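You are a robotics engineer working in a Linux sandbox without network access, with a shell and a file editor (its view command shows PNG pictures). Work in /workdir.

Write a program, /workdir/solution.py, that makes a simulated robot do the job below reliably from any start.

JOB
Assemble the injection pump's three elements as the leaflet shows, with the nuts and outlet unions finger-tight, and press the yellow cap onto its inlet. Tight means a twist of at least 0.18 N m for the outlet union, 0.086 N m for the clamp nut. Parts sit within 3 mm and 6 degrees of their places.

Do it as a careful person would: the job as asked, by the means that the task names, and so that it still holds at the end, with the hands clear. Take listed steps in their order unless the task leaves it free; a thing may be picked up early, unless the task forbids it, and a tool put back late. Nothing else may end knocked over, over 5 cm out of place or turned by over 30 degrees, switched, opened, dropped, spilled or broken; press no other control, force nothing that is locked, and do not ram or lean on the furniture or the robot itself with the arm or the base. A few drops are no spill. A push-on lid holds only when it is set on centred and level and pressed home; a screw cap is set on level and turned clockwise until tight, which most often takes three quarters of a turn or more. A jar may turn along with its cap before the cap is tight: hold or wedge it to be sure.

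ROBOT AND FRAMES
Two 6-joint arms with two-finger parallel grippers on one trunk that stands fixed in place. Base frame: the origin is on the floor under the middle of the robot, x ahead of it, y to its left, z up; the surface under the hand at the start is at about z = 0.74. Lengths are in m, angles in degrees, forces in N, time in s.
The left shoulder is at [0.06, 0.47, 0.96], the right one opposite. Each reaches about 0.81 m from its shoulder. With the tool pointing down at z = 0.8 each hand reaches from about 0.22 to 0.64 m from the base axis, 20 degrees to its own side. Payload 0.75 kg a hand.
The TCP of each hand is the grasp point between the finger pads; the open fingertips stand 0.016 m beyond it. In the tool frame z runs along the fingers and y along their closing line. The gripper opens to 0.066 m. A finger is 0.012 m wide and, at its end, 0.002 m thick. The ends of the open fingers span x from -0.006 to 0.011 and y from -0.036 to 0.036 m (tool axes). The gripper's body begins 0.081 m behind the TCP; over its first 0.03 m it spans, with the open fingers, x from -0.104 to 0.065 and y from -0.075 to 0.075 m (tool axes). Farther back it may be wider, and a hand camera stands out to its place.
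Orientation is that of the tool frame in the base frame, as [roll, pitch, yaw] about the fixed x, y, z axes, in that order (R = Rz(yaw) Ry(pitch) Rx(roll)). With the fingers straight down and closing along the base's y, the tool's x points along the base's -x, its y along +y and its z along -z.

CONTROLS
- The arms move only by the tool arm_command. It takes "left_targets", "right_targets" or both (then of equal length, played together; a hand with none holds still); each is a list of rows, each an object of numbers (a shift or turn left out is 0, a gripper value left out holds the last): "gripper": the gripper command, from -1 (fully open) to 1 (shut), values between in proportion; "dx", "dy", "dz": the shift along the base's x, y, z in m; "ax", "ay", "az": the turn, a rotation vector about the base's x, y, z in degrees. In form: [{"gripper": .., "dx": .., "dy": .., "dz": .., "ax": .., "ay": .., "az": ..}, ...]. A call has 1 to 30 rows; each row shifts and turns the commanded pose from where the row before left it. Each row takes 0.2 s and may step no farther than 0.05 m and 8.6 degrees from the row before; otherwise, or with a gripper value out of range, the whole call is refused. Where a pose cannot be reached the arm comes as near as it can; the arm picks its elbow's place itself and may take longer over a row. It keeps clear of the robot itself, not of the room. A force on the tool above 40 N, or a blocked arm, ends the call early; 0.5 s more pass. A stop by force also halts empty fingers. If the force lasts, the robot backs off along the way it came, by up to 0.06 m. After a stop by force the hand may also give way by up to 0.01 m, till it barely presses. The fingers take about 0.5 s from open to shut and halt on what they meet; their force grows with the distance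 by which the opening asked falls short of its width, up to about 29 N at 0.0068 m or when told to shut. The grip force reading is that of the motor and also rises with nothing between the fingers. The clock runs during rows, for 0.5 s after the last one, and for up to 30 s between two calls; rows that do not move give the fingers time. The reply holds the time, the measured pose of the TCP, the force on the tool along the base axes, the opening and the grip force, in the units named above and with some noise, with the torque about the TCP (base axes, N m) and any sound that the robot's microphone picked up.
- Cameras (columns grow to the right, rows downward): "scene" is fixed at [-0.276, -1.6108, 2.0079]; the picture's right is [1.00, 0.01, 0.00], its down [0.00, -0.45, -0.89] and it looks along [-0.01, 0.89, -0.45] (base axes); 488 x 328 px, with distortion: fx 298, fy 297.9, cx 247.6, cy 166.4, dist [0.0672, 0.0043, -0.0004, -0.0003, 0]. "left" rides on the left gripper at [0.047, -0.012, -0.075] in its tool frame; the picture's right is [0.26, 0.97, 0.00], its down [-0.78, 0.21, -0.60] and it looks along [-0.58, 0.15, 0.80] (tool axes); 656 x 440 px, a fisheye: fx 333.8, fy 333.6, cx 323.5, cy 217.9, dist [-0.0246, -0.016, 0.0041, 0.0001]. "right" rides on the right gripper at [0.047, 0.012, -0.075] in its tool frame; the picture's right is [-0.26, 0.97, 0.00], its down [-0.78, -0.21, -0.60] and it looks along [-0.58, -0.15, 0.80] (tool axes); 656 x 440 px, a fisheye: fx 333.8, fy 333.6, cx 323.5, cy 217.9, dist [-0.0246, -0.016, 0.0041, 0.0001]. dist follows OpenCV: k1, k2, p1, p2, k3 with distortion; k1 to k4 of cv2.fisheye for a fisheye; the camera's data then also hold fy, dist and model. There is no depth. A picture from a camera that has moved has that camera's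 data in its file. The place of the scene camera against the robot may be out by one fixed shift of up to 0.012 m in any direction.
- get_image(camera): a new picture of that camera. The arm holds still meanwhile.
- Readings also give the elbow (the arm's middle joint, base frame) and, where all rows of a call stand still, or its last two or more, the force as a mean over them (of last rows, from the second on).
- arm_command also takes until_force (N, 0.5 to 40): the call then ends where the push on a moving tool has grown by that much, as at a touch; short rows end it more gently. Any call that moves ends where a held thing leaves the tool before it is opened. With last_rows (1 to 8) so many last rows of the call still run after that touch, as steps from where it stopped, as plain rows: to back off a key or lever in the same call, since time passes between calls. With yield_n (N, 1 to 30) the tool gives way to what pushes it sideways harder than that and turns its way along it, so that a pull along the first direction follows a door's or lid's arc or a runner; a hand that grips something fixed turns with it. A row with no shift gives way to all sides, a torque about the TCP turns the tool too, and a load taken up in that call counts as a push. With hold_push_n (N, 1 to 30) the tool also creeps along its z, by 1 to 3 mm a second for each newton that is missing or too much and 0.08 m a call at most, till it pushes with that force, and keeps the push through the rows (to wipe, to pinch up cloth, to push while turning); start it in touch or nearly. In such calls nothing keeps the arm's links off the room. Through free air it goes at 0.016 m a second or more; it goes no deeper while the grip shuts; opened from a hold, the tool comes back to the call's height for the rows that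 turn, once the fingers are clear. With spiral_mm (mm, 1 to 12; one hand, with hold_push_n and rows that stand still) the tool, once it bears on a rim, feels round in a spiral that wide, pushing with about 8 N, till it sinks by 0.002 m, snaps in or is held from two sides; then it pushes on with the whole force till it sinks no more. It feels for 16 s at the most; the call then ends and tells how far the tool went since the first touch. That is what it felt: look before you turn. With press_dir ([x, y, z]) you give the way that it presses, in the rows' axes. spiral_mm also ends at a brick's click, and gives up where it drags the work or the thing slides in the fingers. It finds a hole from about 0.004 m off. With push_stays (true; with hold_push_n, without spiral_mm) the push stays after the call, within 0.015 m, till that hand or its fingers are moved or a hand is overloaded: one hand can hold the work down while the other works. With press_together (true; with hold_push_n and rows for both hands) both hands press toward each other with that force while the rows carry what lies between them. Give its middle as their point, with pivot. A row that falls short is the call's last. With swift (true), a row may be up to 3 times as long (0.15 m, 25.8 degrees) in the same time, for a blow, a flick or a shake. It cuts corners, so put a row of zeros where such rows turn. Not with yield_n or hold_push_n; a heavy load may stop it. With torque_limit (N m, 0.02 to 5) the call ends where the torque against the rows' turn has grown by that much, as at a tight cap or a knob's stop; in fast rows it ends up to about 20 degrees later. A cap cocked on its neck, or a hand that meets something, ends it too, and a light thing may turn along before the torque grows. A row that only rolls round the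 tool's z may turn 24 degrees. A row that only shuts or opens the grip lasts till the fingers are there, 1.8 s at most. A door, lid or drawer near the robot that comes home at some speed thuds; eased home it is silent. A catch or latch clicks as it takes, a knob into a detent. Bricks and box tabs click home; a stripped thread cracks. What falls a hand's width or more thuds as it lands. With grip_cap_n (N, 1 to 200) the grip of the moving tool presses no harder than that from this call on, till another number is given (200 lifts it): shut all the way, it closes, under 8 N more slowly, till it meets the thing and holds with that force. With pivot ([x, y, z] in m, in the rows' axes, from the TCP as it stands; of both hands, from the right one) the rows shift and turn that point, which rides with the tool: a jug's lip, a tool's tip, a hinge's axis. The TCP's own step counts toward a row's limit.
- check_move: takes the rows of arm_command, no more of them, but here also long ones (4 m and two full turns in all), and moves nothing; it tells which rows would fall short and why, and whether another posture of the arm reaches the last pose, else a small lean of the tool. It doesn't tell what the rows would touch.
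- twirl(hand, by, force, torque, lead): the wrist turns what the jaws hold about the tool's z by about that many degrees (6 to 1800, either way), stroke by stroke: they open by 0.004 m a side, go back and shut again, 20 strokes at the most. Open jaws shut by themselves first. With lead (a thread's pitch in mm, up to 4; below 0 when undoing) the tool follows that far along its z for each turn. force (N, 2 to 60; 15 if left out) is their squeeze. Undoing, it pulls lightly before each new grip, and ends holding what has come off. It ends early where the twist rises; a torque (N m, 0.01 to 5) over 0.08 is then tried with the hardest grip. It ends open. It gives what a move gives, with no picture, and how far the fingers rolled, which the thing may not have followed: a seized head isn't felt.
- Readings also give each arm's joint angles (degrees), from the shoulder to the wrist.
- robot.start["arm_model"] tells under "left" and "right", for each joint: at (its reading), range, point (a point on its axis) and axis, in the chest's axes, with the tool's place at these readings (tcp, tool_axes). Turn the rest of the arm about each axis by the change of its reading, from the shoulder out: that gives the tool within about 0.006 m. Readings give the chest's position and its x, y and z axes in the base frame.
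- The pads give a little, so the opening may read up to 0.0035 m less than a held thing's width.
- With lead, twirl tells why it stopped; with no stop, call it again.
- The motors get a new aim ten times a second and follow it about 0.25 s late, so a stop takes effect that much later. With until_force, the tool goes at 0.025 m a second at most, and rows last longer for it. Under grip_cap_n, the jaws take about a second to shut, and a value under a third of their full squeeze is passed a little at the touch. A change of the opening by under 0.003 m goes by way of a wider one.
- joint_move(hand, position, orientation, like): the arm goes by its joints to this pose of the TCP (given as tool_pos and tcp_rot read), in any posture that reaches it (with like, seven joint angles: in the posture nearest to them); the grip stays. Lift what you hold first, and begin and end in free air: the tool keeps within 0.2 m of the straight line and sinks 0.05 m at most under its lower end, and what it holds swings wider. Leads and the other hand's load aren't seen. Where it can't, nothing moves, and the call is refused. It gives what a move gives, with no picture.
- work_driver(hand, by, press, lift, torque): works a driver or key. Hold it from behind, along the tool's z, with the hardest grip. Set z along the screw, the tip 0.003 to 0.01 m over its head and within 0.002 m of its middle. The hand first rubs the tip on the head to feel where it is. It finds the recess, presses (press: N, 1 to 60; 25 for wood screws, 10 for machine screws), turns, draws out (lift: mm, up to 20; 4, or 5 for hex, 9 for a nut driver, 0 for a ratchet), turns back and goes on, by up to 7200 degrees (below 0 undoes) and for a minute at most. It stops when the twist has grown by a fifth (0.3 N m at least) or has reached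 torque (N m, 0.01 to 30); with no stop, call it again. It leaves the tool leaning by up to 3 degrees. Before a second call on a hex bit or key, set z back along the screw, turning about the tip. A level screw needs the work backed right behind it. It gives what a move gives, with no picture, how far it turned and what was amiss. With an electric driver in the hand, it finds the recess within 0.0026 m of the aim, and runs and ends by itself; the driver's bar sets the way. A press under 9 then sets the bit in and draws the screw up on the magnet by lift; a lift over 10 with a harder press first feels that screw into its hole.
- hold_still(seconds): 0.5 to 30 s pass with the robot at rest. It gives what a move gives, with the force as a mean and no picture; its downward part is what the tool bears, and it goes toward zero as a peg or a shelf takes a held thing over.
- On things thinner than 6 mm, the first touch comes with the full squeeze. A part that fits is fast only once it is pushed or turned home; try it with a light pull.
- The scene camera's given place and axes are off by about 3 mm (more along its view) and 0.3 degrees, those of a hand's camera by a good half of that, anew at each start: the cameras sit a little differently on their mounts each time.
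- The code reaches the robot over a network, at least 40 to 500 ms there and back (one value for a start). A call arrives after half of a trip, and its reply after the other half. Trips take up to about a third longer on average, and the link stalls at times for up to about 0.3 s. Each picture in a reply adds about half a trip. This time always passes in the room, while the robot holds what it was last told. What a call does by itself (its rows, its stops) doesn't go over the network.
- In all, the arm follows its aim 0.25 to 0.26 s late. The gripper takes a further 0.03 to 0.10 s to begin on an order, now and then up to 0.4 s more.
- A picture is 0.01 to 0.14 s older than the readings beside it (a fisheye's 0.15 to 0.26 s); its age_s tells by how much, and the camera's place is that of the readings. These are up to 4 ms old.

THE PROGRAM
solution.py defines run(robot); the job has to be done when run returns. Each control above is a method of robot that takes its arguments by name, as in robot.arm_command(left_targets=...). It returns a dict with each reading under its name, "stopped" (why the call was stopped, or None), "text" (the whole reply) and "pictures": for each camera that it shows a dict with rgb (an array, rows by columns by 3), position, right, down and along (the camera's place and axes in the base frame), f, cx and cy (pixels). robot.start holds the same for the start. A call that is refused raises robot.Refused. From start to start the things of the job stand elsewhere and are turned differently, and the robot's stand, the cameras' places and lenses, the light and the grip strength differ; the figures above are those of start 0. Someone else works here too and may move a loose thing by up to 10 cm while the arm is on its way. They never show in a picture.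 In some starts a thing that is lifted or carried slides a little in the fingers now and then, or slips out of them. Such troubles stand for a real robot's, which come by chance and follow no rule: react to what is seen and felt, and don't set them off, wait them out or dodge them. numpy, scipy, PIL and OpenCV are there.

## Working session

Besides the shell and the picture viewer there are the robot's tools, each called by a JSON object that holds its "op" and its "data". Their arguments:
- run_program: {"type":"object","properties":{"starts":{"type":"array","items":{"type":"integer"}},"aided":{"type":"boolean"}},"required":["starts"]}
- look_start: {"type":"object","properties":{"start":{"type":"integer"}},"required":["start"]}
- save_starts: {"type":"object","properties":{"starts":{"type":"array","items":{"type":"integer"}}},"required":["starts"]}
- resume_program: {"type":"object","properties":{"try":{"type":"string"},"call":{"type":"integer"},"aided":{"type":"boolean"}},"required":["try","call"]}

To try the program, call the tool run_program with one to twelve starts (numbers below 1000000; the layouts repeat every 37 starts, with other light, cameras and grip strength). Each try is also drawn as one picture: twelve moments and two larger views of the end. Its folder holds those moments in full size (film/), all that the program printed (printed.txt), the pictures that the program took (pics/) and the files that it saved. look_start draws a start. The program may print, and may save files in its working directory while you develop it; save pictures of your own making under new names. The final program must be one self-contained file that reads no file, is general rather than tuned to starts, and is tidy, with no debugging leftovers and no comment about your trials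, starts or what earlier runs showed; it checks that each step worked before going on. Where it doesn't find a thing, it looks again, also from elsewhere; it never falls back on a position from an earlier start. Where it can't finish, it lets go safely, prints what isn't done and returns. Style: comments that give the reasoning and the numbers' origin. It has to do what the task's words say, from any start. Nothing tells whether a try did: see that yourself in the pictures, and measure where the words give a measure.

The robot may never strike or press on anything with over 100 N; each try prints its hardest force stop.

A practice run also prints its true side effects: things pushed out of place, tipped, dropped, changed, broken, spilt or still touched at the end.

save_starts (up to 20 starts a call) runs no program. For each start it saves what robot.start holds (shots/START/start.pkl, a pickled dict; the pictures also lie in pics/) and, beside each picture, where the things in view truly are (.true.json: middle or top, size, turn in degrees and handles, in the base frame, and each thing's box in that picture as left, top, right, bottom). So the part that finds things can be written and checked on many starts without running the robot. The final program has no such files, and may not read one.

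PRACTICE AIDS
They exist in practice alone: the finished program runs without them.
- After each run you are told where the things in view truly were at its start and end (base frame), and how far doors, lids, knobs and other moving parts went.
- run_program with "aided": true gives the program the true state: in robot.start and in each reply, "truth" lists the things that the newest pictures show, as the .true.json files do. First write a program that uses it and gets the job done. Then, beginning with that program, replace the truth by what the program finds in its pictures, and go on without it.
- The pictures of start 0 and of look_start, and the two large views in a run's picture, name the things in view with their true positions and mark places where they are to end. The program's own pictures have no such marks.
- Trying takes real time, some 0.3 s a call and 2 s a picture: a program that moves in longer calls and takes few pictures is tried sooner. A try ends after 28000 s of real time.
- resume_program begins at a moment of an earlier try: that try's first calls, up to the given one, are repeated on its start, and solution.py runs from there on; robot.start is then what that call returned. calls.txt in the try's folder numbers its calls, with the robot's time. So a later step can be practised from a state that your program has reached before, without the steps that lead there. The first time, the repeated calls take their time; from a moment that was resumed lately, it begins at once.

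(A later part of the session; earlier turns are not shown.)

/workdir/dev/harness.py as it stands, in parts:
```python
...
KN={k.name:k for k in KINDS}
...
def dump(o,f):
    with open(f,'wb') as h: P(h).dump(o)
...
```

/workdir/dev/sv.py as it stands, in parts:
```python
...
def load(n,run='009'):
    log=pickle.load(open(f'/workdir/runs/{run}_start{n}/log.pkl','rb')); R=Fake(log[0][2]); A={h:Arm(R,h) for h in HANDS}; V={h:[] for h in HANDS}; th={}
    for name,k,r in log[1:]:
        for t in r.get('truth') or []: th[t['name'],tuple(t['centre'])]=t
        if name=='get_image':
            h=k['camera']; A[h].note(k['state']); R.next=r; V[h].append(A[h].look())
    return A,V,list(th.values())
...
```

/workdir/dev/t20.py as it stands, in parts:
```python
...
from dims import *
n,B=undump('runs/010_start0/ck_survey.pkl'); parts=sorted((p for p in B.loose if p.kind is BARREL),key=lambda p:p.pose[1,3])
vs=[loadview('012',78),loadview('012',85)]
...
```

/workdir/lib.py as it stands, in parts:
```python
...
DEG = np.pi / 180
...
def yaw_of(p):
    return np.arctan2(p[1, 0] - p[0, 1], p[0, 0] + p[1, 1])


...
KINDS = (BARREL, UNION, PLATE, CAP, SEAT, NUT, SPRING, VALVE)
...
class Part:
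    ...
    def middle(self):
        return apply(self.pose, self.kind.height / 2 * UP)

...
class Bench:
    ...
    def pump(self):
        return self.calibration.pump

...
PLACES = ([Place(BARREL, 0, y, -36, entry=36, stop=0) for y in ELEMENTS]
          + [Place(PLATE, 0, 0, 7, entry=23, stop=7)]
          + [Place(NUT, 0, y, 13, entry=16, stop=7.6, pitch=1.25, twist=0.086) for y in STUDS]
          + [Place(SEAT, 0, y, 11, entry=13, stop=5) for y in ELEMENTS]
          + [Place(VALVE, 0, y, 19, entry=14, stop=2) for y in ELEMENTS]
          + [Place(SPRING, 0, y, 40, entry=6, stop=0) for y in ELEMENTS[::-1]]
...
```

```bash
cd /workdir; cat dev/harness.py; cat dev/fs.py; cat dev/mock.py; cat build.py
```

```text
import sys; sys.path[:0]=['/workdir','/workdir/dev']
import pickle,time,io,os,json,traceback
import lib
from lib import *
np.set_printoptions(precision=2,suppress=True,linewidth=170)
U6=np.repeat([1000,1/DEG],3)
TRUE_PUMP=np.array([0.565,0.030,0.863])
class Tap:
    """logs every call; pictures go to separate files"""
    cur=None
    def __init__(s,robot,n=0):
        s._r=robot; s.start=robot.start; s.Refused=robot.Refused; s.log=[]; s.t0=time.time(); s.state=robot.start; s.n=n; s.truth={}; s.wait=0; s.pics=0; Tap.cur=s
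    def __getattr__(s,name):
        f=getattr(s._r,name)
        def g(**k):
            t=time.time()
            try: r=f(**k)
            except s.Refused as e: s.n+=1; note('REFUSED',name,str(e)[:200]); raise
            s.n+=1; s.wait+=time.time()-t
            if 'left_tool_pos' in r: s.state=r
            if name=='get_image': s.last=r; s.pics+=1
            if r.get('heard') or r.get('stopped') or any('reach' in a for a in r): note('!!',name,r.get('heard'),r.get('stopped'),[a for a in r if 'reach' in a])
            s.log.append((s.n,name,{a:(b if not a.endswith('targets') else np.array([list(x.values()) for x in b],np.float32)) for a,b in k.items()},{a:b for a,b in r.items() if a not in('pictures','text') or (a=='text' and r.get('stopped'))},time.time()-t)); return r
        return g
    def save(s): pickle.dump(s.log,open('log.pkl','wb')); print('wall %.0f (robot %.0f) cpu %.0f calls %d pics %d MB %d'%(time.time()-s.t0,s.wait,time.process_time(),s.n,s.pics,__import__('resource').getrusage(0).ru_maxrss/1000))
KN={k.name:k for k in KINDS}
def pid(o):
    if isinstance(o,View) and hasattr(o,'n'): return 'view:%s:%d'%(getattr(o,'run',os.path.basename(os.getcwd())),o.n)
    if isinstance(o,Tap): return 'robot'
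    if isinstance(o,Kind): return 'kind:'+o.name
    if isinstance(o,Place): return 'plac:%d'%PLACES.index(o)
class P(pickle.Pickler): persistent_id=staticmethod(pid)
def dump(o,f):
    with open(f,'wb') as h: P(h).dump(o)
def undump(f,robot=None):
    u=pickle.Unpickler(open(f,'rb')); u.persistent_load=lambda p: robot if p=='robot' else firstview(p) if p[:4]=='view' else KN[p[5:]] if p[:4]=='kind' else PLACES[int(p[5:])] if p[:4]=='plac' else KN[p[5:]].holder; return u.load()
def firstview(p):
    _,run,n=p.split(':'); v=loadview(run,int(n)); v.run=run; v.stale=True; return v
def refresh(B):
    for v in B.first_views:
        a=B.arms[v.hand]; v.camera=a.tool_at(v.q,a.errors)@a.mount
def checkpoint(job,name,R): dump((R.n,job),'ck_%s.pkl'%name); note('== ck',name,'call',R.n,'t',R.state.get('t'),'wall',int(time.time()-R.t0))
def resume(robot,name=None):
    """finds the newest checkpoint of this start whose readings match robot.start"""
    import glob
    if not robot.start.get('t'): return Tap(robot),None,None
    st=os.getcwd().split('_')[-1]; best=None
    for f in sorted(glob.glob('/workdir/runs/*_%s/ck_%s.pkl'%(st,name or '*')),key=os.path.getmtime,reverse=True)[:300]:
        R=Tap(robot)
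        try: n,job=undump(f,R)
        except Exception as e: continue
        rep=max((a.reply for a in job.arms.values()),key=lambda r:r['t'])
        d=max(np.abs(np.array(rep[h+'_tool_pos'])-robot.start[h+'_tool_pos']).max() for h in HANDS)*1000+abs(rep['t']-robot.start['t'])/max(10,0.03*rep['t'])
        if best is None or d<best[0]-0.3: best=(d,f,R,n,job)
    if best is None or best[0]>8: raise SystemExit('no checkpoint for t=%s %s'%(robot.start['t'],best and best[:2]))
    d,f,R,n,job=best; R.n=n; Tap.cur=R; print('resumed from',f[14:],'%.1f'%d)
    job.__class__=Job; refresh(job)
    class Z: start=pickle.load(open('/workdir/shots/0/start.pkl','rb'))
    for k,v in Job(Z).__dict__.items(): job.__dict__.setdefault(k,v)
    for a in job.arms.values():
        for k,v in Arm(Z,a.hand).__dict__.items(): a.__dict__.setdefault(k,v)
        a.read(robot.start); a.aim=None; a.trim=np.zeros(6)
    return R,job,os.path.basename(f)[3:-4]
_look=Arm.look
def look(self):
    v=_look(self); R=self.robot
    if isinstance(R,Tap):
        v.n=R.n; v.truth=R.last.get('truth'); J=getattr(Tap,'job',None)
        os.makedirs('v',exist_ok=True); dump(dict(hand=self.hand,picture=v.picture,camera=v.camera,clear=np.packbits(v.clear),q=v.q,tool=self.tool,width=self.width,held=self.held,truth=v.truth,mount=self.mount,
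            world=J and (J.pump,J.loose,list(J.built.values()),J.layout)),'v/%04d.pkl'%R.n)
    return v
Arm.look=look
def loadview(run,n):
    import glob
    d=undump(glob.glob(f'/workdir/runs/{run}*/v/%04d.pkl'%n if '_' not in run else f'/workdir/runs/{run}/v/%04d.pkl'%n)[0]); v=View(d['picture'],d['camera']); v.clear=np.unpackbits(d['clear']).reshape(440,656)
    for k in ('hand','q','tool','width','held','truth','mount','world'): setattr(v,k,d.get(k))
    v.n=n; return v
def viewlist(run):
    import glob
    return sorted(int(os.path.basename(f)[:4]) for f in glob.glob(f'/workdir/runs/{run}*/v/*.pkl' if '_' not in run else f'/workdir/runs/{run}/v/*.pkl'))
def truth(v,name):
    T=v.reply.get('truth') if isinstance(v,Arm) else [t for w in v for t in w.truth or []] if isinstance(v,list) else getattr(v,'truth',None)
    return [(t['centre'],t['yaw'],t.get('tilt'),t['foot_top_z']) for t in (T or []) if name.split()[-1] in t['name'].split()[-1]]
def fmt(x): return ('%.2f'%x if abs(x)>0.07 or x==0 else '%.4f'%x) if isinstance(x,float) else '['+' '.join('%.1f'%y for y in x.round(1)+0)+']' if isinstance(x,np.ndarray) else str(x)
OUT=[None]
def note(*w):
    line='%s '%(Tap.cur.n if Tap.cur else '')+' '.join(map(fmt,w))
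    if OUT[0]: OUT[0].write(line+'\n'); OUT[0].flush()
    else: print(line)
def Truth(v,kind,placed,B):
    """true centre minus that of this pose (mm, pump axes); true yaw, tilt; true foot height over the pump's top"""
    T=truth(v,kind.name)
    if not T: return 'T-'
    q=apply(inverse(B.pump),apply(placed,kind.height/2*UP))+TRUE_PUMP
    t=min(T,key=lambda t:np.linalg.norm(np.array(t[0])-q)); d=(np.array(t[0])-q)*1000
    return 'T%s y%d t%s z%d'%(fmt(d),t[1],t[2],round((t[3][0]-TRUE_PUMP[2])*1000)) if np.linalg.norm(d)<130 else 'T--'
def note_trouble(B):
    note('TROUBLE',traceback.format_exc().strip().split('\n')[-1][:200],[l.split(' in ')[-1] for l in traceback.format_exc().split('\n') if 'File' in l])
    if Tap.cur: checkpoint(B,'trouble%d'%Tap.cur.n,Tap.cur)
    if Tap.quick and 'was found' in traceback.format_exc().strip().split('\n')[-1]: raise RuntimeError('given up')
lib.note=note; lib.U6=U6; lib.Truth=Truth; lib.note_trouble=note_trouble
def full(robot,only=None,drops={},noscrew=(),limit=9e9):
    """the whole job, going on after failures"""
    OUT[0]=open('notes.txt','w'); R,B,name=resume(robot); failed=[]
    try:
        if B is None:
            Tap.job=B=Job(R); B.todo=list(range(len(PLACES))); B.survey(); note('missing',[k.name for k in B.missing()]); checkpoint(B,'survey',R)
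        Tap.job=B
        if not hasattr(B,'todo'): B.todo=list(range(len(B.built),len(PLACES)))
        if name and name.startswith('trouble'): B.clear_hands()
        while B.todo:
            k=B.todo[0]; place=PLACES[k]
            if (only is None or k in only) and not any(f.kind is PLATE and place.kind is NUT or np.allclose(f.pose[:2,3],place.pose[:2,3]) and f.kind is not PLATE and place.kind is not PLATE for f in failed):
                note('-----',place.name); Tap.drop=drops.get(k); Tap.noscrew=k in noscrew
                try: B.mount(place)
                except Exception as e:
                    print('FAILED',place.name,repr(e)[:150]); note('FAILED',traceback.format_exc()); failed.append(place)
                    if not any(p.kind is place.kind for p in B.loose): place.kind.count-=1
                    try: B.clear_hands()
                    except Exception as e: note('FAILED to clear',repr(e))
                    if len(failed)>3: break
                if time.time()-R.t0>limit: break
            B.todo.pop(0); checkpoint(B,'p%02d'%k,R)
        B.retire()
        print('built',len(B.built))
    finally: R.save()
_search=Bench.search
def search(self,*a,**k):
    import fcntl
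    with open('/tmp/search%d.lock'%(os.getpid()%3),'w') as f:
        fcntl.flock(f,fcntl.LOCK_EX); return _search(self,*a,**k)
Bench.search=search

# practice drops, and leaving threads out
Tap.quick=False; Tap.drop=None; Tap.noscrew=False; Tap.armed=False
_insert=Job.insert; _follow=Arm.follow; _fasten=Job.fasten; _settle=Job.settle
def insert(self,plan,place):
    Tap.armed=Tap.drop is not None
    return _insert(self,plan,place)
def follow(self,path):
    if Tap.armed and self.held and len(path)>6 and Tap.drop>1: Tap.drop-=1
    elif Tap.armed and self.held and len(path)>6:
        cut=max(1,int(len(path)*Tap.drop)); Tap.drop=None; Tap.armed=False; held=self.held; aims=self.aims_for(path[:cut+2]); self.held=None
        try: self.play(aims,[0]*(cut-1)+[min(self.width+12*MM,FULL_OPENING)]*(len(aims)-cut+1))
        finally: self.held=held; note('DROP',held.kind.name,apply(self.tool,PAD)/MM)
        raise Trouble('practice drop')
    return _follow(self,path)
def fasten(self,plan,place):
    if Tap.noscrew: self.let_go(plan.arm); return True
    return _fasten(self,plan,place)
def settle(self,plan,place,fast):
    if Tap.noscrew: return self.record(place,Part(place.kind,lifted(place.pose,place.stop)))
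    return _settle(self,plan,place,fast)
Job.insert=insert; Arm.follow=follow; Job.fasten=fasten; Job.settle=settle
# helpers for search tests on stored hunts
from harness import *
import harness
from dbg import overlay
class Z: start=pickle.load(open('/workdir/shots/0/start.pkl','rb'))
def hunt_views(run,a,b): return [loadview(run,n) for n in viewlist(run) if a<n<=b]
def bench(run,ck):
    n,B=undump(f'/workdir/runs/{run}/ck_{ck}.pkl',None); hasattr(B,'first_views') and refresh(B); return B
def to_base(B,p): return apply(B.pump,np.array(p)-TRUE_PUMP)
def crops(V,spot,count=8,half=60,k=2.5,bodies=()):
    vs=sorted((v for v in V if v.shows(v.project(spot[None]))[0]),key=lambda v:np.linalg.norm(v.camera[:3,3]-spot))[:count]; ims=[]
    for v in vs:
        c=v.project(spot[None])[0].astype(int); im=cv2.copyMakeBorder(v.rgb,half,half,half,half,cv2.BORDER_CONSTANT)[c[1]:c[1]+2*half,c[0]:c[0]+2*half]
        im=cv2.resize(np.ascontiguousarray(im[:,:,::-1]),None,fx=k,fy=k,interpolation=cv2.INTER_CUBIC)
        for pr,T in bodies:
            for p in (edge_rows(v,pr,T)[1]-c+half+0.5)*k-0.5: cv2.circle(im,tuple(np.rint(p).astype(int)),1,(0,0,255),-1)
        im=np.ascontiguousarray(im[::-1,::-1]); cv2.putText(im,'%d %.0f'%(v.n,1000*np.linalg.norm(v.camera[:3,3]-spot)),(3,14),0,0.5,(0,255,255),1); ims.append(im)
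    return ims
def save(ims,cols=4,f='/workdir/pics/m1.png'):
    ims=list(ims)
    while len(ims)%cols: ims.append(ims[0]*0)
    cv2.imwrite(f,np.vstack([np.hstack(ims[i:i+cols]) for i in range(0,len(ims),cols)]))
def truths(V,name):
    T={}
    for v in V:
        for t in v.truth or []:
            if name in t['name']: T[tuple(t['centre'])]=t
    return list(T.values())
# kinematic dry run of the job's logic on stored layouts
import sys; sys.path[:0]=['/workdir','/workdir/dev']
from harness import *
import harness,glob
class Robot:
    class Refused(Exception): pass
    def __init__(s,n):
        s.start=pickle.load(open(f'/workdir/shots/{n}/start.pkl','rb')); s.r=dict(s.start); s.cmd={h:forward(h,read_joints(s.start,h)) for h in HANDS}; s.kind=None; s.calls=0; s.least=1
    def go(s,h):
        q=backward(h,s.cmd[h]); assert q is not None,'unreachable'
        a=s.job.arms[h]; sag,band=a.statics(q); q=q+sag-a.trim; q=np.clip(a.q,q-band,q+band); T=forward(h,q); s.r=dict(s.r,stopped=None)
        s.r.update({h+'_tool_pos':list(T[:3,3]),h+'_tcp_rot':list(Rotation.from_matrix(T[:3,:3]).as_euler('xyz',degrees=True)),h+'_joint angles':list(np.insert(q/DEG,2,0))}); return s.r
    def joint_move(s,hand,position,orientation,like):
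        s.calls+=1; s.cmd[hand]=pose(position,Rotation.from_euler('xyz',orientation,degrees=True).as_matrix()); return s.go(hand)
    def arm_command(s,**k):
        s.calls+=1; h=[x for x in HANDS if x+'_targets' in k][0]; assert 0<len(k[h+'_targets'])<=30
        for r in k[h+'_targets']:
            d=np.array([r[x] for x in 'dx dy dz ax ay az'.split()]); assert np.linalg.norm(d[:3])<0.05*(3 if k.get('swift') else 1) and np.linalg.norm(d[3:])<8.6*(3 if k.get('swift') else 1),d
            s.cmd[h]=nudge(s.cmd[h],d*np.repeat([1,DEG],3))
        w=(1-r['gripper'])/2*FULL_OPENING
        s.r[h+'_grip_width']=w if w>1e-4 else s.width+np.random.uniform(-1,0.5)*MM
        r=s.go(h); r['heard']='snap' if 'hold_push_n' in k else ''; return r
class FakeFit:
    def __init__(s,views,prisms,start,*a,**k): s.pose=start; s.match=0.7; s.count=200
    def sure(s,*a): return True
lib.Fit=FakeFit
class FakeView:
    picture=None; camera=np.eye(4)
    def __init__(s,*a): pass
    def cover(s,*a): pass
lib.View=FakeView
def look(self): self.rest(); return FakeView()
Arm.look=look
_fetch=Hands.fetch
def fetch(self,plan):
    plan.arm.robot.width=plan.width; print(' %s%s:%.1f/%.0f'%(plan.arm.hand[0],plan.part.kind.name.split()[-1][:3],plan.merit,np.degrees(np.arctan2(-plan.grip[2,0],-plan.grip[2,2]))),end=''); return _fetch(self,plan)
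Hands.fetch=fetch
def layout(n):
    th={}
    if n<10:
        for t in pickle.load(open(f'/workdir/dev/sv{n}.pkl','rb'))[2]: th[t['name'],tuple(t['centre'])]=t
    else:
        for f in glob.glob(f'/workdir/shots/{n}/pics/*.true.json'):
            J=json.load(open(f))
            for t in (J if isinstance(J,list) else J['things']): th[t['name'],tuple(t['centre'])]=t
    return list(th.values())
def make(n):
    R=Robot(n); B=R.job=Job(R); rs=np.random.RandomState(n); sh=np.r_[rs.uniform(-10,10,2)*MM,0]
    B.calibration.pump=pose(TRUE_PUMP+sh)
    for t in layout(n):
        K=[k for k in KINDS if k.name.split()[-1]==t['name'].split()[-1]]
        if K:
            K=K[0]; p=Part(K,pose(np.r_[t['centre'][:2],t['foot_top_z'][0]]+sh,rot_z((t['yaw']+90)*DEG))); B.loose.append(p)
            B.layout.append(Part(K,p.pose))
    return R,B
if __name__=='__main__':
  for n in map(int,sys.argv[1:]):
    harness.OUT[0]=open('/tmp/mock%d.txt'%n,'w'); R,B=make(n); t=time.time(); print('\n#',n,[(k.name,c) for k,c in B.missing().items()],end='')
    B.hunt=lambda *a:None
    for place in PLACES:
        if any(p.kind is place.kind for p in B.loose):
            try: B.mount(place); print(' |',end='')
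            except Trouble as e: print('FAIL',e)
    print(' calls',R.calls,'%.0fs'%(time.time()-t))
import glob,re
text=''.join(open(f).read() for f in sorted(glob.glob('/workdir/src/*.py')))
open('/workdir/lib.py','w').write(text)
text=text.replace('def note(*words):\n    pass\n\n\n','')
text=''.join(l for l in text.splitlines(True) if not re.match(r'\s*note(_trouble)?\(',l))
text=re.sub(r'\n+(# -{20,} )',r'\n\n\n\1',text)
open('/workdir/final.py','w').write(text)
compile(text,'final','exec')
```

```bash
cd /workdir; cat > dev/t70.py <<'E'
import sys; sys.path[:0]=['/workdir','/workdir/dev']
from fs import *
import glob
rows={}
for d in sorted(glob.glob('/workdir/runs/0[34]*_start*')):
    run=os.path.basename(d); st=int(run.split('start')[1])%37
    if not os.path.exists(d+'/ck_survey.pkl'): continue
    rows[st]=run
for st,run in sorted(rows.items()):
    try:
        u=pickle.Unpickler(open(f'/workdir/runs/{run}/ck_survey.pkl','rb')); u.persistent_load=lambda p: None if p=='robot' or p[:4]=='view' else KN[p[5:]] if p[:4]=='kind' else PLACES[int(p[5:])] if p[:4]=='plac' else KN[p[5:]].holder
        n,B=u.load()
    except Exception as e: print(st,run,repr(e)[:60]); continue
    print(st,run,'pump',(B.pump[:3,3]*1000).round(),round(yaw_of(B.pump)/DEG,1))
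    print('   ',' '.join(k.name.split()[-1][:3]+':'+','.join('(%d %d)'%tuple(p.middle[:2]*1000) for p in B.loose if p.kind is k) for k in KINDS))
    rows[st]=[(p.kind.name,p.pose) for p in B.loose],B.pump
pickle.dump({k:v for k,v in rows.items() if not isinstance(v,str)},open('/workdir/dev/layouts.pkl','wb'))
E
python3 dev/t70.py
```

```text
1 042_start38 pump [566.  26. 864.] -0.6
    bar:(654 241),(654 299),(655 357) uni:(581 -199),(592 -280),(567 -333) pla:(649 -284) cap:(551 451) sea:(555 357),(568 233),(446 208) nut:(512 -405),(521 -359) spr:(486 -186),(489 -303),(501 -248) val:(499 291),(499 234),(497 349)
2 042_start2 pump [570.  32. 863.] -0.1
    bar:(653 365),(654 249),(654 307) uni:(470 -357),(601 -203),(448 -74) pla:(655 -279) cap:(654 458) sea:(690 177),(585 360),(549 210) nut:(557 -294),(475 -422) spr:(492 -204),(497 -295),(506 -257) val:(499 296),(499 239),(499 355)
3 042_start40 pump [560.  30. 864.] 0.0
    bar:(645 363),(645 305),(645 247) uni:(443 -84),(556 -241),(570 -318) pla:(644 -281) cap:(591 463) sea:(542 334),(554 259),(438 367) nut:(507 -364),(451 -360) spr:(492 -220),(489 -272),(491 -308) val:(490 353),(490 236),(490 294)
4 042_start4 pump [565.  27. 863.] -0.5
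    bar:(651 244),(652 360),(651 302) uni:(585 -220),(546 -333),(584 -268) pla:(649 -283) cap:(643 435) sea:(554 341),(540 222),(456 250) nut:(556 -383),(454 -429) spr:(487 -223),(504 -186),(487 -260) val:(497 350),(495 234),(497 292)
5 040_start42 pump [567.  23. 862.] -0.6
    bar:(654 355),(654 240),(654 297) uni:(552 -229),(449 -104),(576 -326) pla:(648 -287) cap:(475 417) sea:(559 254),(578 312),(461 360) nut:(597 -441),(432 -392) spr:(485 -215),(494 -265),(500 -304) val:(499 289),(499 231),(500 347)
6 043_start43 pump [563.  36. 864.] 0.3
    bar:(645 369),(646 311),(646 253) uni:(581 -252),(444 -351),(587 -179) pla:(652 -273) cap:(654 429) sea:(455 306),(646 193),(463 207) nut:(559 -306),(394 -312) spr:(501 -207),(500 -259),(497 -293) val:(491 242),(491 300),(490 358)
7 043_start44 pump [564.  29. 863.] 0.1
    bar:(649 247),(648 362),(648 304) uni:(596 -232),(443 -164),(575 -298) pla:(650 -280) cap:(479 404) sea:(553 287),(538 359),(593 234) nut:(703 -327),(415 -326) spr:(494 -192),(494 -265),(490 -320) val:(493 294),(494 236),(493 352)
8 043_start45 pump [565.  29. 863.] -0.3
    bar:(650 362),(650 246),(650 304) uni:(583 -331),(593 -197),(451 -140) pla:(649 -281) cap:(593 319) sea:(440 305),(451 144),(455 373) nut:(634 -430),(432 -312) spr:(500 -227),(502 -300),(487 -198) val:(495 294),(495 236),(495 352)
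9 043_start46 pump [567.  26. 863.] -0.4
    bar:(652 359),(652 301),(651 243) uni:(557 -220),(538 -330),(543 -278) pla:(649 -285) cap:(507 430) sea:(553 343),(457 239),(482 197) nut:(465 -379),(544 -433) spr:(501 -200),(487 -297),(497 -261) val:(497 234),(497 292),(497 350)
10 043_start47 pump [570.  32. 863.] 0.3
    bar:(652 367),(652 308),(653 250) uni:(581 -200),(461 -358),(588 -280) pla:(656 -277) cap:(464 330) sea:(575 336),(563 280),(595 228) nut:(696 -414),(587 -439) spr:(498 -199),(504 -236),(501 -296) val:(497 297),(498 239),(497 355)
11 043_start48 pump [562.  32. 864.] 0.2
    bar:(645 365),(645 307),(646 248) uni:(584 -336),(585 -272),(578 -169) pla:(648 -277) cap:(597 441) sea:(515 198),(442 303),(441 188) nut:(650 -405),(451 -403) spr:(491 -204),(486 -267),(484 -299) val:(490 296),(491 238),(490 354)
12 043_start49 pump [568.  26. 864.] -0.2
    bar:(654 301),(654 243),(654 359) uni:(586 -286),(576 -203),(572 -336) pla:(652 -282) cap:(678 430) sea:(576 224),(518 391),(541 296) nut:(425 -260),(431 -356) spr:(492 -281),(497 -310),(498 -204) val:(499 291),(499 350),(499 233)
13 043_start50 pump [566.  33. 865.] 0.4
    bar:(649 365),(650 250),(649 308) uni:(552 -210),(596 -274),(599 -338) pla:(654 -276) cap:(645 415) sea:(534 280),(578 239),(549 339) nut:(522 -361),(683 -407) spr:(501 -217),(493 -298),(493 -255) val:(495 239),(494 355),(494 297)
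14 043_start51 pump [569.  34. 863.] -0.0
    bar:(652 368),(652 310),(652 252) uni:(585 -327),(571 -272),(560 -197) pla:(658 -276) cap:(566 465) sea:(535 321),(457 329),(696 124) nut:(448 -297),(545 -432) spr:(497 -314),(504 -216),(496 -258) val:(497 240),(497 357),(497 299)
15 043_start52 pump [569.  23. 863.] -0.9
    bar:(658 354),(657 295),(656 237) uni:(596 -284),(568 -195),(536 -349) pla:(649 -288) cap:(442 385) sea:(597 356),(455 277),(676 96) nut:(412 -370),(595 -375) spr:(489 -229),(495 -198),(485 -322) val:(502 346),(500 229),(501 287)
16 043_start53 pump [558.  32. 863.] 0.2
    bar:(642 364),(642 306),(642 248) uni:(545 -209),(592 -195),(435 -256) pla:(644 -277) cap:(507 459) sea:(531 326),(435 123),(579 350) nut:(475 -383),(377 -395) spr:(487 -284),(497 -251),(493 -180) val:(487 354),(487 296),(487 238)
17 043_start54 pump [561.  32. 864.] -0.3
    bar:(646 364),(646 306),(646 248) uni:(593 -179),(584 -252),(449 -156) pla:(646 -278) cap:(639 429) sea:(566 337),(444 164),(502 201) nut:(450 -347),(406 -300) spr:(491 -248),(494 -202),(485 -317) val:(491 354),(491 296),(491 238)
18 040_start18 pump [564.  27. 863.] -0.5
    bar:(652 359),(651 301),(651 243) uni:(662 -140),(570 -349),(583 -211) pla:(647 -284) cap:(605 448) sea:(462 195),(531 233),(527 398) nut:(474 -402),(517 -430) spr:(493 -233),(487 -203),(495 -272) val:(496 234),(495 292),(496 351)
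19 040_start19 pump [560.  32. 863.] 0.1
    bar:(644 365),(644 307),(644 249) uni:(562 -186),(578 -244),(440 -91) pla:(646 -276) cap:(445 426) sea:(525 205),(507 398),(441 287) nut:(525 -352),(436 -288) spr:(495 -213),(485 -290),(495 -256) val:(489 238),(489 296),(489 354)
```

```bash
cd /workdir; cat src/10_kin.py src/20_shape.py; cat dev/dbg.py
```

```text
import collections
import functools
import itertools

import cv2
import numpy as np
from scipy.spatial.transform import Rotation

MM = 0.001
DEG = np.pi / 180
UP = np.array([0.0, 0.0, 1.0])
HANDS = ('left', 'right')


class Trouble(Exception):
    """A step did not work out."""


def note(*words):
    pass


# ---------------------------------------------------------------- poses and kinematics

def rot_x(a):
    c, s = np.cos(a), np.sin(a)
    return np.array([[1, 0, 0], [0, c, -s], [0, s, c]])


def rot_y(a):
    c, s = np.cos(a), np.sin(a)
    return np.array([[c, 0, s], [0, 1, 0], [-s, 0, c]])


def rot_z(a):
    c, s = np.cos(a), np.sin(a)
    return np.array([[c, -s, 0], [s, c, 0], [0, 0, 1]])


def turn(vector):
    return cv2.Rodrigues(np.array(vector, float))[0]


def turn_of(matrix):
    return Rotation.from_matrix(matrix).as_rotvec()


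def pose(place=(0, 0, 0), axes=np.eye(3)):
    out = np.eye(4)
    out[:3, :3], out[:3, 3] = axes, place
    return out


def inverse(p):
    return pose(-p[:3, :3].T @ p[:3, 3], p[:3, :3].T)


def apply(p, points):
    return np.asarray(points) @ p[:3, :3].T + p[:3, 3]


def nudge(p, twist):
    """The pose shifted by twist[:3] and turned about its own origin by twist[3:] (outer axes)."""
    return pose(p[:3, 3] + twist[:3], turn(twist[3:]) @ p[:3, :3])


def gap(p, ref):
    """The twist that nudges ref into p."""
    return np.r_[p[:3, 3] - ref[:3, 3], turn_of(p[:3, :3] @ ref[:3, :3].T)]


def lifted(p, height):
    return pose(p[:3, 3] + height * UP, p[:3, :3])


def spun(angle):
    """A turn about a body's own z."""
    return pose(axes=rot_z(angle))


def tilt_of(p):
    return np.arccos(np.clip(p[2, 2], -1, 1))


def yaw_of(p):
    return np.arctan2(p[1, 0] - p[0, 1], p[0, 0] + p[1, 1])


def wrap(angle, period=2 * np.pi):
    return (angle + period / 2) % period - period / 2


def eased(count):
    """Shares of a way, up to 1, that begin and end slowly."""
    share = np.arange(1, count + 1) / count
    return share ** 2 * (3 - 2 * share)


def leaning(heading, lean):
    """Tool axes that lean from straight down toward a heading, with the camera underneath."""
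    return rot_z(heading) @ rot_y(np.pi - lean)


# Link sizes as robot.start["arm_model"] gives them. The arms mirror each other.
MIRROR = {'left': -1.0, 'right': 1.0}
SHOULDER = {'left': np.array([0.06, 0.47, 0.96]), 'right': np.array([0.06, -0.47, 0.96])}
UPPER_ARM = np.array([0.06, 0.0, 0.3])
FOREARM = 0.3
WRIST_TO_TCP = 0.1997


def chain(hand, q):
    """Tool pose, elbow and wrist centre for six joint angles."""
    m = MIRROR[hand]
    upper = rot_z(m * q[0]) @ rot_y(q[1])
    fore = upper @ rot_y(q[2])
    elbow = SHOULDER[hand] + upper @ UPPER_ARM
    wrist = elbow + FOREARM * fore[:, 2]
    axes = fore @ rot_z(m * q[3]) @ rot_y(q[4]) @ rot_z(m * q[5])
    return pose(wrist + WRIST_TO_TCP * axes[:, 2], axes), elbow, wrist


def forward(hand, q):
    return chain(hand, q)[0]


def jacobian(hand, q):
    here = forward(hand, q)
    return np.array([gap(forward(hand, q + d), here) for d in np.eye(6) * 1e-5]).T / 1e-5


def backward(hand, tool):
    """Joint angles for a tool pose (elbow up, wrist bent down), or None beyond reach."""
    m = MIRROR[hand]
    w = tool[:3, 3] - WRIST_TO_TCP * tool[:3, 2] - SHOULDER[hand]
    upper, crank = np.linalg.norm(UPPER_ARM), np.arctan2(UPPER_ARM[0], UPPER_ARM[2])
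    cosine = (w @ w - upper ** 2 - FOREARM ** 2) / (2 * upper * FOREARM)
    if abs(cosine) > 1:
        return None
    bend, waist = np.arccos(cosine), np.arctan2(w[1], w[0])
    shoulder = (np.arctan2(np.hypot(w[0], w[1]), w[2]) - crank
                - np.arctan2(FOREARM * np.sin(bend), upper + FOREARM * np.cos(bend)))
    r = (rot_z(waist) @ rot_y(shoulder + bend + crank)).T @ tool[:3, :3]
    return np.array([m * waist, shoulder, bend + crank, m * np.arctan2(r[1, 2], r[0, 2]),
                     np.arccos(np.clip(r[2, 2], -1, 1)), m * np.arctan2(r[2, 1], -r[2, 0])])


def bearing(hand, point):
    """Heading from a shoulder to a point."""
    d = np.asarray(point) - SHOULDER[hand]
    return np.arctan2(d[1], d[0])


def refine_joints(hand, coarse, tool):
    """Joint angles that explain a tool pose read to 0.1 mm, from angles read to 0.1 degree."""
    weight = np.repeat([1 / (0.1 * MM), 1 / (0.06 * DEG)], 3)
    system = np.vstack([jacobian(hand, coarse) * weight[:, None], np.eye(6) / (0.06 * DEG)])
    miss = gap(tool, forward(hand, coarse))
    return coarse + np.linalg.lstsq(system, np.r_[miss * weight, np.zeros(6)], rcond=None)[0]


def read_joints(reply, hand):
    axes = Rotation.from_euler('xyz', reply[hand + '_tcp_rot'], degrees=True).as_matrix()
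    coarse = np.radians(np.delete(reply[hand + '_joint angles'], 2))    # the third entry is a dummy
    return refine_joints(hand, coarse, pose(reply[hand + '_tool_pos'], axes))


def read_camera(picture):
    axes = np.array([picture['right'], picture['down'], picture['along']]).T
    return pose(picture['position'], Rotation.from_matrix(axes).as_matrix())



# ---------------------------------------------------------------- shapes and their visible edges

def along_line(a, b, spacing):
    count = int(np.linalg.norm(b - a) / spacing + 0.7)
    return (a + np.outer(np.arange(count) + 0.5, b - a) / max(count, 1),
            np.tile((b - a) / np.linalg.norm(b - a), (count, 1)))


def along_ring(centre, radius, z, spacing):
    a = np.linspace(0, 2 * np.pi, max(8, int(2 * np.pi * radius / spacing)), endpoint=False)
    c, s = np.cos(a), np.sin(a)
    return np.c_[centre[0] + radius * c, centre[1] + radius * s, z + 0 * a], np.c_[-s, c, 0 * a]


class Prism:
    """An upright round or convex prism, perhaps with round holes. Built in mm, kept in m."""

    def __init__(self, low, high, diameter=None, corners=None, at=(0, 0), holes=(), rims=(True, True), sides=True):
        self.low, self.high, self.at = low * MM, high * MM, np.array(at, float) * MM
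        self.radius = None if diameter is None else diameter * MM / 2
        self.corners = None if corners is None else np.array(corners, float) * MM + self.at
        self.holes = [(np.array([x, y]) * MM + self.at, d * MM / 2) for x, y, d in holes]
        self.rims, self.sides = rims, sides     # which of its edges show clearly in pictures
        self.extent = self.radius or np.linalg.norm(self.corners - self.at, axis=1).max()
        if corners is not None:
            self.runs = np.roll(self.corners, -1, 0) - self.corners
            self.normals = self.runs[:, ::-1] * [1, -1] / np.linalg.norm(self.runs, axis=1)[:, None]
            self.levels = (self.normals * self.corners).sum(1)

    def moved(self, placed, plain=False):
        """A copy for another frame, in which this one's stands upright. A plain copy is only in the way."""
        def flat(points):
            return np.asarray(points) @ placed[:2, :2].T / MM

        return Prism((self.low + placed[2, 3]) / MM, (self.high + placed[2, 3]) / MM,
                     self.radius and 2 * self.radius / MM, None if self.radius else flat(self.corners - self.at),
                     flat(self.at) + placed[:2, 3] / MM,
                     [(*flat(centre - self.at), 2 * radius / MM) for centre, radius in self.holes],
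                     (False, False) if plain else self.rims, self.sides and not plain)

    def rim(self, z, spacing):
        if self.radius:
            return [along_ring(self.at, self.radius, z, spacing)]
        return [along_line(np.r_[c, z], np.r_[c + run, z], spacing) for c, run in zip(self.corners, self.runs)]

    def edges(self, eye, spacing):
        """Points and tangents along its rims, creases and outline as seen from eye."""
        out = []
        for z in itertools.compress((self.low, self.high), self.rims):
            out += self.rim(z, spacing) + [along_ring(centre, radius, z, spacing) for centre, radius in self.holes]
        uprights = []
        if self.sides and self.radius:
            d = eye[:2] - self.at
            if np.linalg.norm(d) > self.radius:
                swing = np.arccos(self.radius / np.linalg.norm(d))
                uprights = [self.at + self.radius * np.array([np.cos(a), np.sin(a)])
                            for a in np.arctan2(d[1], d[0]) + np.array([swing, -swing])]
        elif self.sides:
            facing = self.normals @ eye[:2] > self.levels
            sharp = (self.normals * np.roll(self.normals, 1, 0)).sum(1) < np.cos(40 * DEG)
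            uprights = self.corners[(facing != np.roll(facing, 1)) | (facing & sharp)]
        return out + [along_line(np.r_[foot, self.low], np.r_[foot, self.high], spacing) for foot in uprights]

    def hides(self, points, eye, skin=0.15 * MM):
        """Whether it lies between each point and the eye; the skin keeps its own edges in sight."""
        ray = eye - points + 1e-12

        def within(centre, radius):
            d = points[:, :2] - centre
            a, b = (ray[:, :2] ** 2).sum(1), (d * ray[:, :2]).sum(1)
            root = np.sqrt(np.maximum(b * b - a * ((d * d).sum(1) - radius ** 2), 0))
            return (-b - root) / a, (-b + root) / a

        ends = (np.array([[self.low + skin], [self.high - skin]]) - points[:, 2]) / ray[:, 2]
        enter, leave = np.maximum(ends.min(0), 0), np.minimum(ends.max(0), 1)
        if self.radius:
            first, last = within(self.at, self.radius - skin)
        else:
            rate = ray[:, :2] @ self.normals.T + 1e-15
            cross = (self.levels - skin - points[:, :2] @ self.normals.T) / rate
            first, last = np.where(rate < 0, cross, -9).max(1), np.where(rate > 0, cross, 9).min(1)
        enter, leave = np.maximum(enter, first), np.minimum(leave, last)
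        hidden = enter < leave
        for centre, radius in self.holes:
            first, last = within(centre, radius + skin)
            hidden &= (enter < first) | (leave > last)
        return hidden

    def distance(self, points):
        """About how far each point lies outside it (holes left aside)."""
        if self.radius:
            aside = np.linalg.norm(points[..., :2] - self.at, axis=-1) - self.radius
        else:
            aside = (points[..., :2] @ self.normals.T - self.levels).max(-1)
        beyond = np.maximum(self.low - points[..., 2], points[..., 2] - self.high)
        return np.hypot(np.maximum(aside, 0), np.maximum(beyond, 0)) + np.minimum(np.maximum(aside, beyond), 0)


class Mark:
    """A line drawn on a shape, through corners given in mm. It hides nothing."""

    def __init__(self, corners):
        self.corners = np.array(corners, float) * MM

    def edges(self, eye, spacing):
        return [along_line(a, b, spacing) for a, b in zip(self.corners, self.corners[1:])]

    def hides(self, points, eye):
        return np.zeros(len(points), bool)

    def distance(self, points):
        return np.full(points.shape[:-1], np.inf)


def oblong(length, width, radius=0):
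    """Corners, anticlockwise, of a rectangle with rounded corners."""
    steps = np.linspace(0, np.pi / 2, 5 if radius else 1)
    return [(sx * (length / 2 - radius) + radius * np.cos(a + k * np.pi / 2),
             sy * (width / 2 - radius) + radius * np.sin(a + k * np.pi / 2))
            for k, (sx, sy) in enumerate([(1, 1), (-1, 1), (-1, -1), (1, -1)]) for a in steps]


def hexagon(across_flats):
    return [across_flats / np.sqrt(3) * np.array([np.cos(a), np.sin(a)]) for a in np.arange(6) * np.pi / 3]


def hidden_by(prisms, placed, points, eye):
    back = inverse(placed)
    points, eye = apply(back, points), apply(back, eye)
    hidden = np.zeros(len(points), bool)
    for prism in prisms:
        hidden |= prism.hides(points, eye)
    return hidden


def visible_edges(prisms, eye, spacing):
    """Edge points and tangents, in the shape's own frame, that the shape itself leaves in sight."""
    pieces = [piece for prism in prisms for piece in prism.edges(eye, spacing)]
    points, tangents = (np.vstack(column) for column in zip(*pieces))
    seen = ~hidden_by(prisms, np.eye(4), points, eye)
    return points[seen], tangents[seen]


def lozenge(middle, end, reach):
    """Outline round a middle circle and two smaller ones at x = +-reach (diameters)."""
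    flank = np.arccos((middle - end) / 2 / reach)
    half = [(reach + end / 2 * np.cos(a), end / 2 * np.sin(a)) for a in np.linspace(-flank, flank, 9)]
    half += [(middle / 2 * np.cos(a), middle / 2 * np.sin(a)) for a in np.linspace(flank, np.pi - flank, 5)]
    return np.vstack([half, -np.array(half)])

import sys; sys.path[:0]=['/workdir','/workdir/dev']
from lib import *
from mont import mont
import pickle,glob
np.set_printoptions(precision=2,suppress=True,linewidth=170)
U6=np.repeat([1000,1/DEG],3)
def given(p):
    R=np.array([p['right'],p['down'],p['along']]).T; U,_,V=np.linalg.svd(R); return pose(p['position'],U@V)
def mkview(h,p,st,cam,shift=np.zeros(3),margin=4):
    v=View(p,cam); M=inverse(forward(h,read_joints(st,h)))@given(p); M[:3,3]+=shift
    for hull in finger_hulls(st[h+'_grip_width']): v.cover(apply(inverse(M),hull),margin)
    return v
def overlay(v,bodies,k=2,crop=None,rot=True,gain=1,others=(),mask=True,pad=25):
    im=np.float32(v.rgb[:,:,::-1]); im=(255*(im/255)**(1/gain)).astype(np.uint8)
    pts=[edge_rows(v,pr,T,others)[1] for pr,T in bodies]
    if crop=='auto':
        a=np.vstack(pts) if sum(map(len,pts)) else np.array([[300,200.]]); lo=np.maximum(a.min(0)-pad,0).astype(int); hi=np.minimum(a.max(0)+pad,[656,440]).astype(int); crop=(*lo,*hi)
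    x0,y0,x1,y1=crop or (0,0,656,440)
    o=cv2.resize(im[y0:y1,x0:x1],None,fx=k,fy=k,interpolation=cv2.INTER_CUBIC)
    if mask:
        m=cv2.resize(v.clear[y0:y1,x0:x1],o.shape[1::-1],interpolation=cv2.INTER_NEAREST); o[cv2.morphologyEx(m,cv2.MORPH_GRADIENT,np.ones((2,2)))>0]=(255,255,0)
    for c,p in zip([(0,0,255),(0,255,0),(255,0,255),(0,255,255)]*9,pts):
        for u in p: cv2.circle(o,tuple(np.round(((u-[x0,y0]+0.5)*k-0.5)*16).astype(int)),12,c,-1,cv2.LINE_AA,4)
    return cv2.rotate(o,cv2.ROTATE_180) if rot else o
def show(ims,cols=2): mont(ims,'/workdir/pics/m1.png',cols)
def planeview(v,T,axes,ra,rb,at,ppm=4,gain=1,step=10):
    """resample on plane of body frame T: axes=(i,j) horizontal, vertical axis idx; ra, rb ranges in mm (start,end); at: third coordinate"""
    a=np.linspace(ra[0],ra[1],int(abs(ra[1]-ra[0])*ppm),endpoint=False); b=np.linspace(rb[0],rb[1],int(abs(rb[1]-rb[0])*ppm),endpoint=False)
    X=np.full((len(b),len(a),3),at*MM); X[...,axes[0]]=a[None]*MM; X[...,axes[1]]=b[:,None]*MM
    u=v.project(apply(T,X)).astype(np.float32); o=cv2.remap(v.rgb[:,:,::-1].copy(),u[...,0],u[...,1],cv2.INTER_CUBIC)
    o=(255*(np.clip(o,0,255)/255.)**(1/gain)).astype(np.uint8)
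    ta=[t for t in range(-1000,1000,step) if min(ra)<t<max(ra)]; tb=[t for t in range(-1000,1000,step) if min(rb)<t<max(rb)]
    for y in tb:
        cv2.putText(o,str(y),(0,int(abs(y-rb[0])*ppm)+4),0,0.35,(0,0,255))
        for x in ta: cv2.circle(o,(int(abs(x-ra[0])*ppm),int(abs(y-rb[0])*ppm)),1 if step*ppm>25 else 0,(0,0,255) if x and y else (0,255,0),-1)
    for x in ta[::1 if step*ppm>30 else 2]: cv2.putText(o,str(x),(int(abs(x-ra[0])*ppm)-8,10),0,0.35,(0,0,255))
    return o
SH0={0:{'left':np.array([3.1,-.5,-2.9])*MM,'right':np.array([3,2.4,-.7])*MM},1:{'left':np.array([-.6,2.6,-.2])*MM,'right':np.array([-1.9,1.9,2.3])*MM}}
def sfm(n):
    P,M,*_=pickle.load(open(f'/workdir/dev/sfm{n}.pkl','rb')); T,X=pickle.load(open(f'/workdir/dev/pose{n}.pkl','rb'))
    return P,[mkview(p[0],p[1],p[2],pose(*t),SH0[n][p[0]],3) if p[0] in HANDS and p[2] is not None else None for p,t in zip(P,T)],X
```

```bash
cd /workdir; grep -n -A28 -- "----- delivery spring" runs/043_start48/notes.txt | head -60 | cut -c1-220; echo; grep -n -A20 -- "----- delivery spring" runs/043_start54/notes.txt | head -26 | cut -c1-220
```

```text
372:604 ----- delivery spring at y = 50 mm
373-604 plan 7.03
374-605 fetch right delivery spring 7.03 55.00 50.21 0.0087 0.0171
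375-609 inspect [1.0 0.8 -0.3 0.0 0.0 0.0] 0.75 82 T[-1.5 -0.7 1.1] y-88 t0 z-117
376-610 hone [0.0 1.4 -1.0 0.2 0.1 0.2]
377-611 hone [0.2 1.4 -0.9 0.2 -0.1 0.2]
378-612 hone [0.5 0.0 -0.5 0.6 0.3 0.1]
379-614 closed 10.40 [-0.5 0.2 0.7 -0.6 -0.3 -0.1]
380-617 in hand [1.7 1.5 1.6 1.5 -1.9 0.0] 0.69 136 T[-2.2 -1.5 -0.2] y-88 t0 z-77
381-617 carried [493.3 466.9 421.1 416.0 492.1 548.8 561.4 -201.0 -205.4 -166.7 -80.1 10.2 68.2 81.8 788.0 790.9 812.4 845.0 890.2 933.8 940.4]
382-622 in hand [0.2 0.3 -8.7 -0.6 0.0 0.3] 0.59 129 T[-1.5 -2.4 7.3] y-88 t3 z49
383-622 pump [-0.4 0.0 0.8 0.0 0.0 0.0] 0.42 510
384-622 hone [0.2 0.8 8.8 1.0 -0.2 -0.3]
385-623 hone [-0.9 0.1 -1.5 0.0 0.1 0.3]
386-624 hone [0.1 0.2 -0.7 0.2 0.0 0.0]
387-625   at -2.00 [0.3 0.4 -1.3 0.1 -0.2]
388-630 pump [0.4 0.2 0.7 -0.1 0.0 0.0] 0.60 493
389-630 locate [0.9 -0.9 0.0 0.7 0.6 0.0] 0.27 79 T--
390-633 pump [0.2 0.3 0.3 -0.1 -0.1 0.1] 0.66 614
391-633 locate [-0.5 0.0 -0.9 0.2 -0.9 0.0] 0.43 53 T--
392-636 pump [-1.0 -1.1 -0.4 -0.1 0.0 0.1] 0.63 599
393-636 locate [-0.4 0.3 -0.3 0.1 0.1 0.0] 0.31 53 T--
394-649   candidate delivery spring 0.44 0.31 [629.5 230.3 745.0] 87.46 T--
395-649   candidate delivery spring 0.37 0.26 [642.1 229.6 745.1] 88.84 T--
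396-674   candidate delivery spring 0.65 0.00 [507.5 112.6 755.8] 89.36 T[-1.3 1.0 1.7] y8 t90 z-115
397-674 found delivery spring 0.65 [507.5 112.6 755.8]
398-674   candidate delivery spring 0.37 0.31 [596.1 -132.1 755.5] 90.24 T--
399-674   candidate delivery spring 0.28 0.31 [629.5 230.3 745.0] 88.19 T--
400-674 TROUBLE <run_path>.Trouble: the delivery spring is not in its place ['mount', 'attempt', 'settle', 'settle']
--
419:699 ----- delivery spring at y = 0 mm
420-699 plan 9.71
421-699 fetch right delivery spring 9.71 45.00 40.21 0.0192 0.0171
422-702 inspect [1.4 0.3 0.1 0.0 0.0 0.0] 0.77 80 T[-2.1 0.2 1.2] y-90 t0 z-117
423-703 hone [0.5 0.6 0.2 0.0 0.1 0.0]
424-705 closed 10.20 [-0.7 -0.6 -0.5 -0.1 0.1 0.0]
425-708 in hand [-0.4 0.1 0.8 0.4 2.4 0.0] 0.71 132 T[-1.8 -0.2 0.9] y-90 t0 z-78
426-708 carried [484.5 450.5 408.9 431.9 501.1 543.5 561.5 -301.7 -324.6 -342.6 -272.8 -99.1 4.2 31.8 785.9 789.0 804.8 834.3 893.3 932.9 940.4]
427-713 in hand [-0.2 -0.1 0.0 0.1 0.9 -0.1] 0.75 133 T[-1.2 -0.8 -0.8] y-40 t2 z55
428-713 pump [0.3 0.3 0.9 -0.2 -0.1 0.2] 0.59 706
429-713 hone [-0.8 -0.4 -5.2 -0.5 -0.9 0.4]
430-714 hone [-0.1 -0.4 1.1 -0.2 -0.4 -0.2]
431-715   at -2.00 [1.0 -0.1 1.0 0.1 -0.2]
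432-720 pump [0.1 0.0 1.1 -0.1 0.0 0.1] 0.61 548
433-720 locate [0.6 -0.6 -0.5 -0.8 1.1 -0.1] 0.79 82 T[-0.8 -0.6 -0.2] y-39 t0 z40
434-720 == ck p13 call 720 t 1425.10 wall 1411
435:720 ----- delivery spring at y = -50 mm
436-720 plan -inf
437-720 TROUBLE <run_path>.Trouble: no delivery spring can be gripped ['mount', 'attempt', 'bring']
438-720 == ck trouble720 call 720 t 1425.10 wall 1420
439-722 plan -inf
440-722 TROUBLE <run_path>.Trouble: no delivery spring can be gripped ['mount', 'attempt', 'bring']
441-722 == ck trouble722 call 722 t 1439.40 wall 1436
442-724 plan -inf
443-724 TROUBLE <run_path>.Trouble: no delivery spring can be gripped ['mount', 'attempt', 'bring']
444-724 == ck trouble724 call 724 t 1453.20 wall 1451
445-724 FAILED Traceback (most recent call last):
446-  File "solution.py", line 2068, in full
447-    try: B.mount(place)
448-         ~~~~~~~^^^^^^^

353:574 ----- delivery spring at y = 50 mm
354-574 plan 6.75
355-575 fetch right delivery spring 6.75 55.00 49.69 0.0095 0.0334
356-579 inspect [-1.6 -5.2 -1.1 0.0 0.0 0.0] 0.66 88 T[-0.6 5.3 2.9] y-90 t0 z-117
357-580 hone [1.0 -0.8 -0.8 0.0 0.3 -0.2]
358-581 hone [-0.2 0.0 -0.9 0.0 0.2 0.2]
359-583 closed 10.10 [-0.3 0.4 0.6 0.0 -0.1 -0.2]
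360-586 in hand [-0.2 -0.2 -0.4 0.6 -0.1 0.0] 0.45 143 T[0.5 6.0 4.0] y-90 t1 z-76
361-586 carried [489.5 448.2 370.7 367.1 475.3 544.9 561.3 -253.9 -258.3 -227.6 -154.9 -33.5 60.5 81.8 784.5 787.1 801.1 822.7 875.1 930.3 939.9]
362-591 in hand [-0.1 0.4 -3.7 -1.3 1.0 0.0] 0.54 139 T[4.9 4.8 7.9] y-90 t0 z60
363-591 pump [-0.1 0.3 1.0 0.0 0.0 0.0] 0.61 379
364-591 hone [0.0 0.3 -1.4 1.1 -1.0 0.1]
365-592   at -2.00 [-0.2 0.7 -1.6 -0.3 -0.2]
366-594 !! arm_command thud None []
367-597 pump [0.4 -0.2 1.1 0.0 0.0 0.0] 0.64 506
368-597 locate [0.3 0.4 5.0 -0.6 0.4 0.0] 0.39 88 T--
369-600 pump [-1.2 0.3 0.4 -0.1 -0.1 0.1] 0.70 591
370-600 locate [-0.4 -0.1 -0.7 0.2 -0.2 0.0] 0.45 54 T--
371-603 pump [-0.8 1.2 0.5 -0.1 0.0 -0.1] 0.64 602
372-603 locate [0.0 -0.1 0.1 0.1 0.4 0.0] 0.44 53 T--
373-616   candidate delivery spring 0.99 0.00 [708.2 140.1 745.0] 88.20 T[-0.6 0.9 1.9] y-83 t90 z-125
--
401:642 ----- delivery spring at y = 0 mm
402-642 plan 9.63
403-642 fetch right delivery spring 9.63 50.00 29.69 0.0125 0.0334
404-646 inspect [4.3 -1.0 0.3 0.0 0.0 0.0] 0.61 82 T[-6.3 2.1 2.3] y-84 t0 z-117
```

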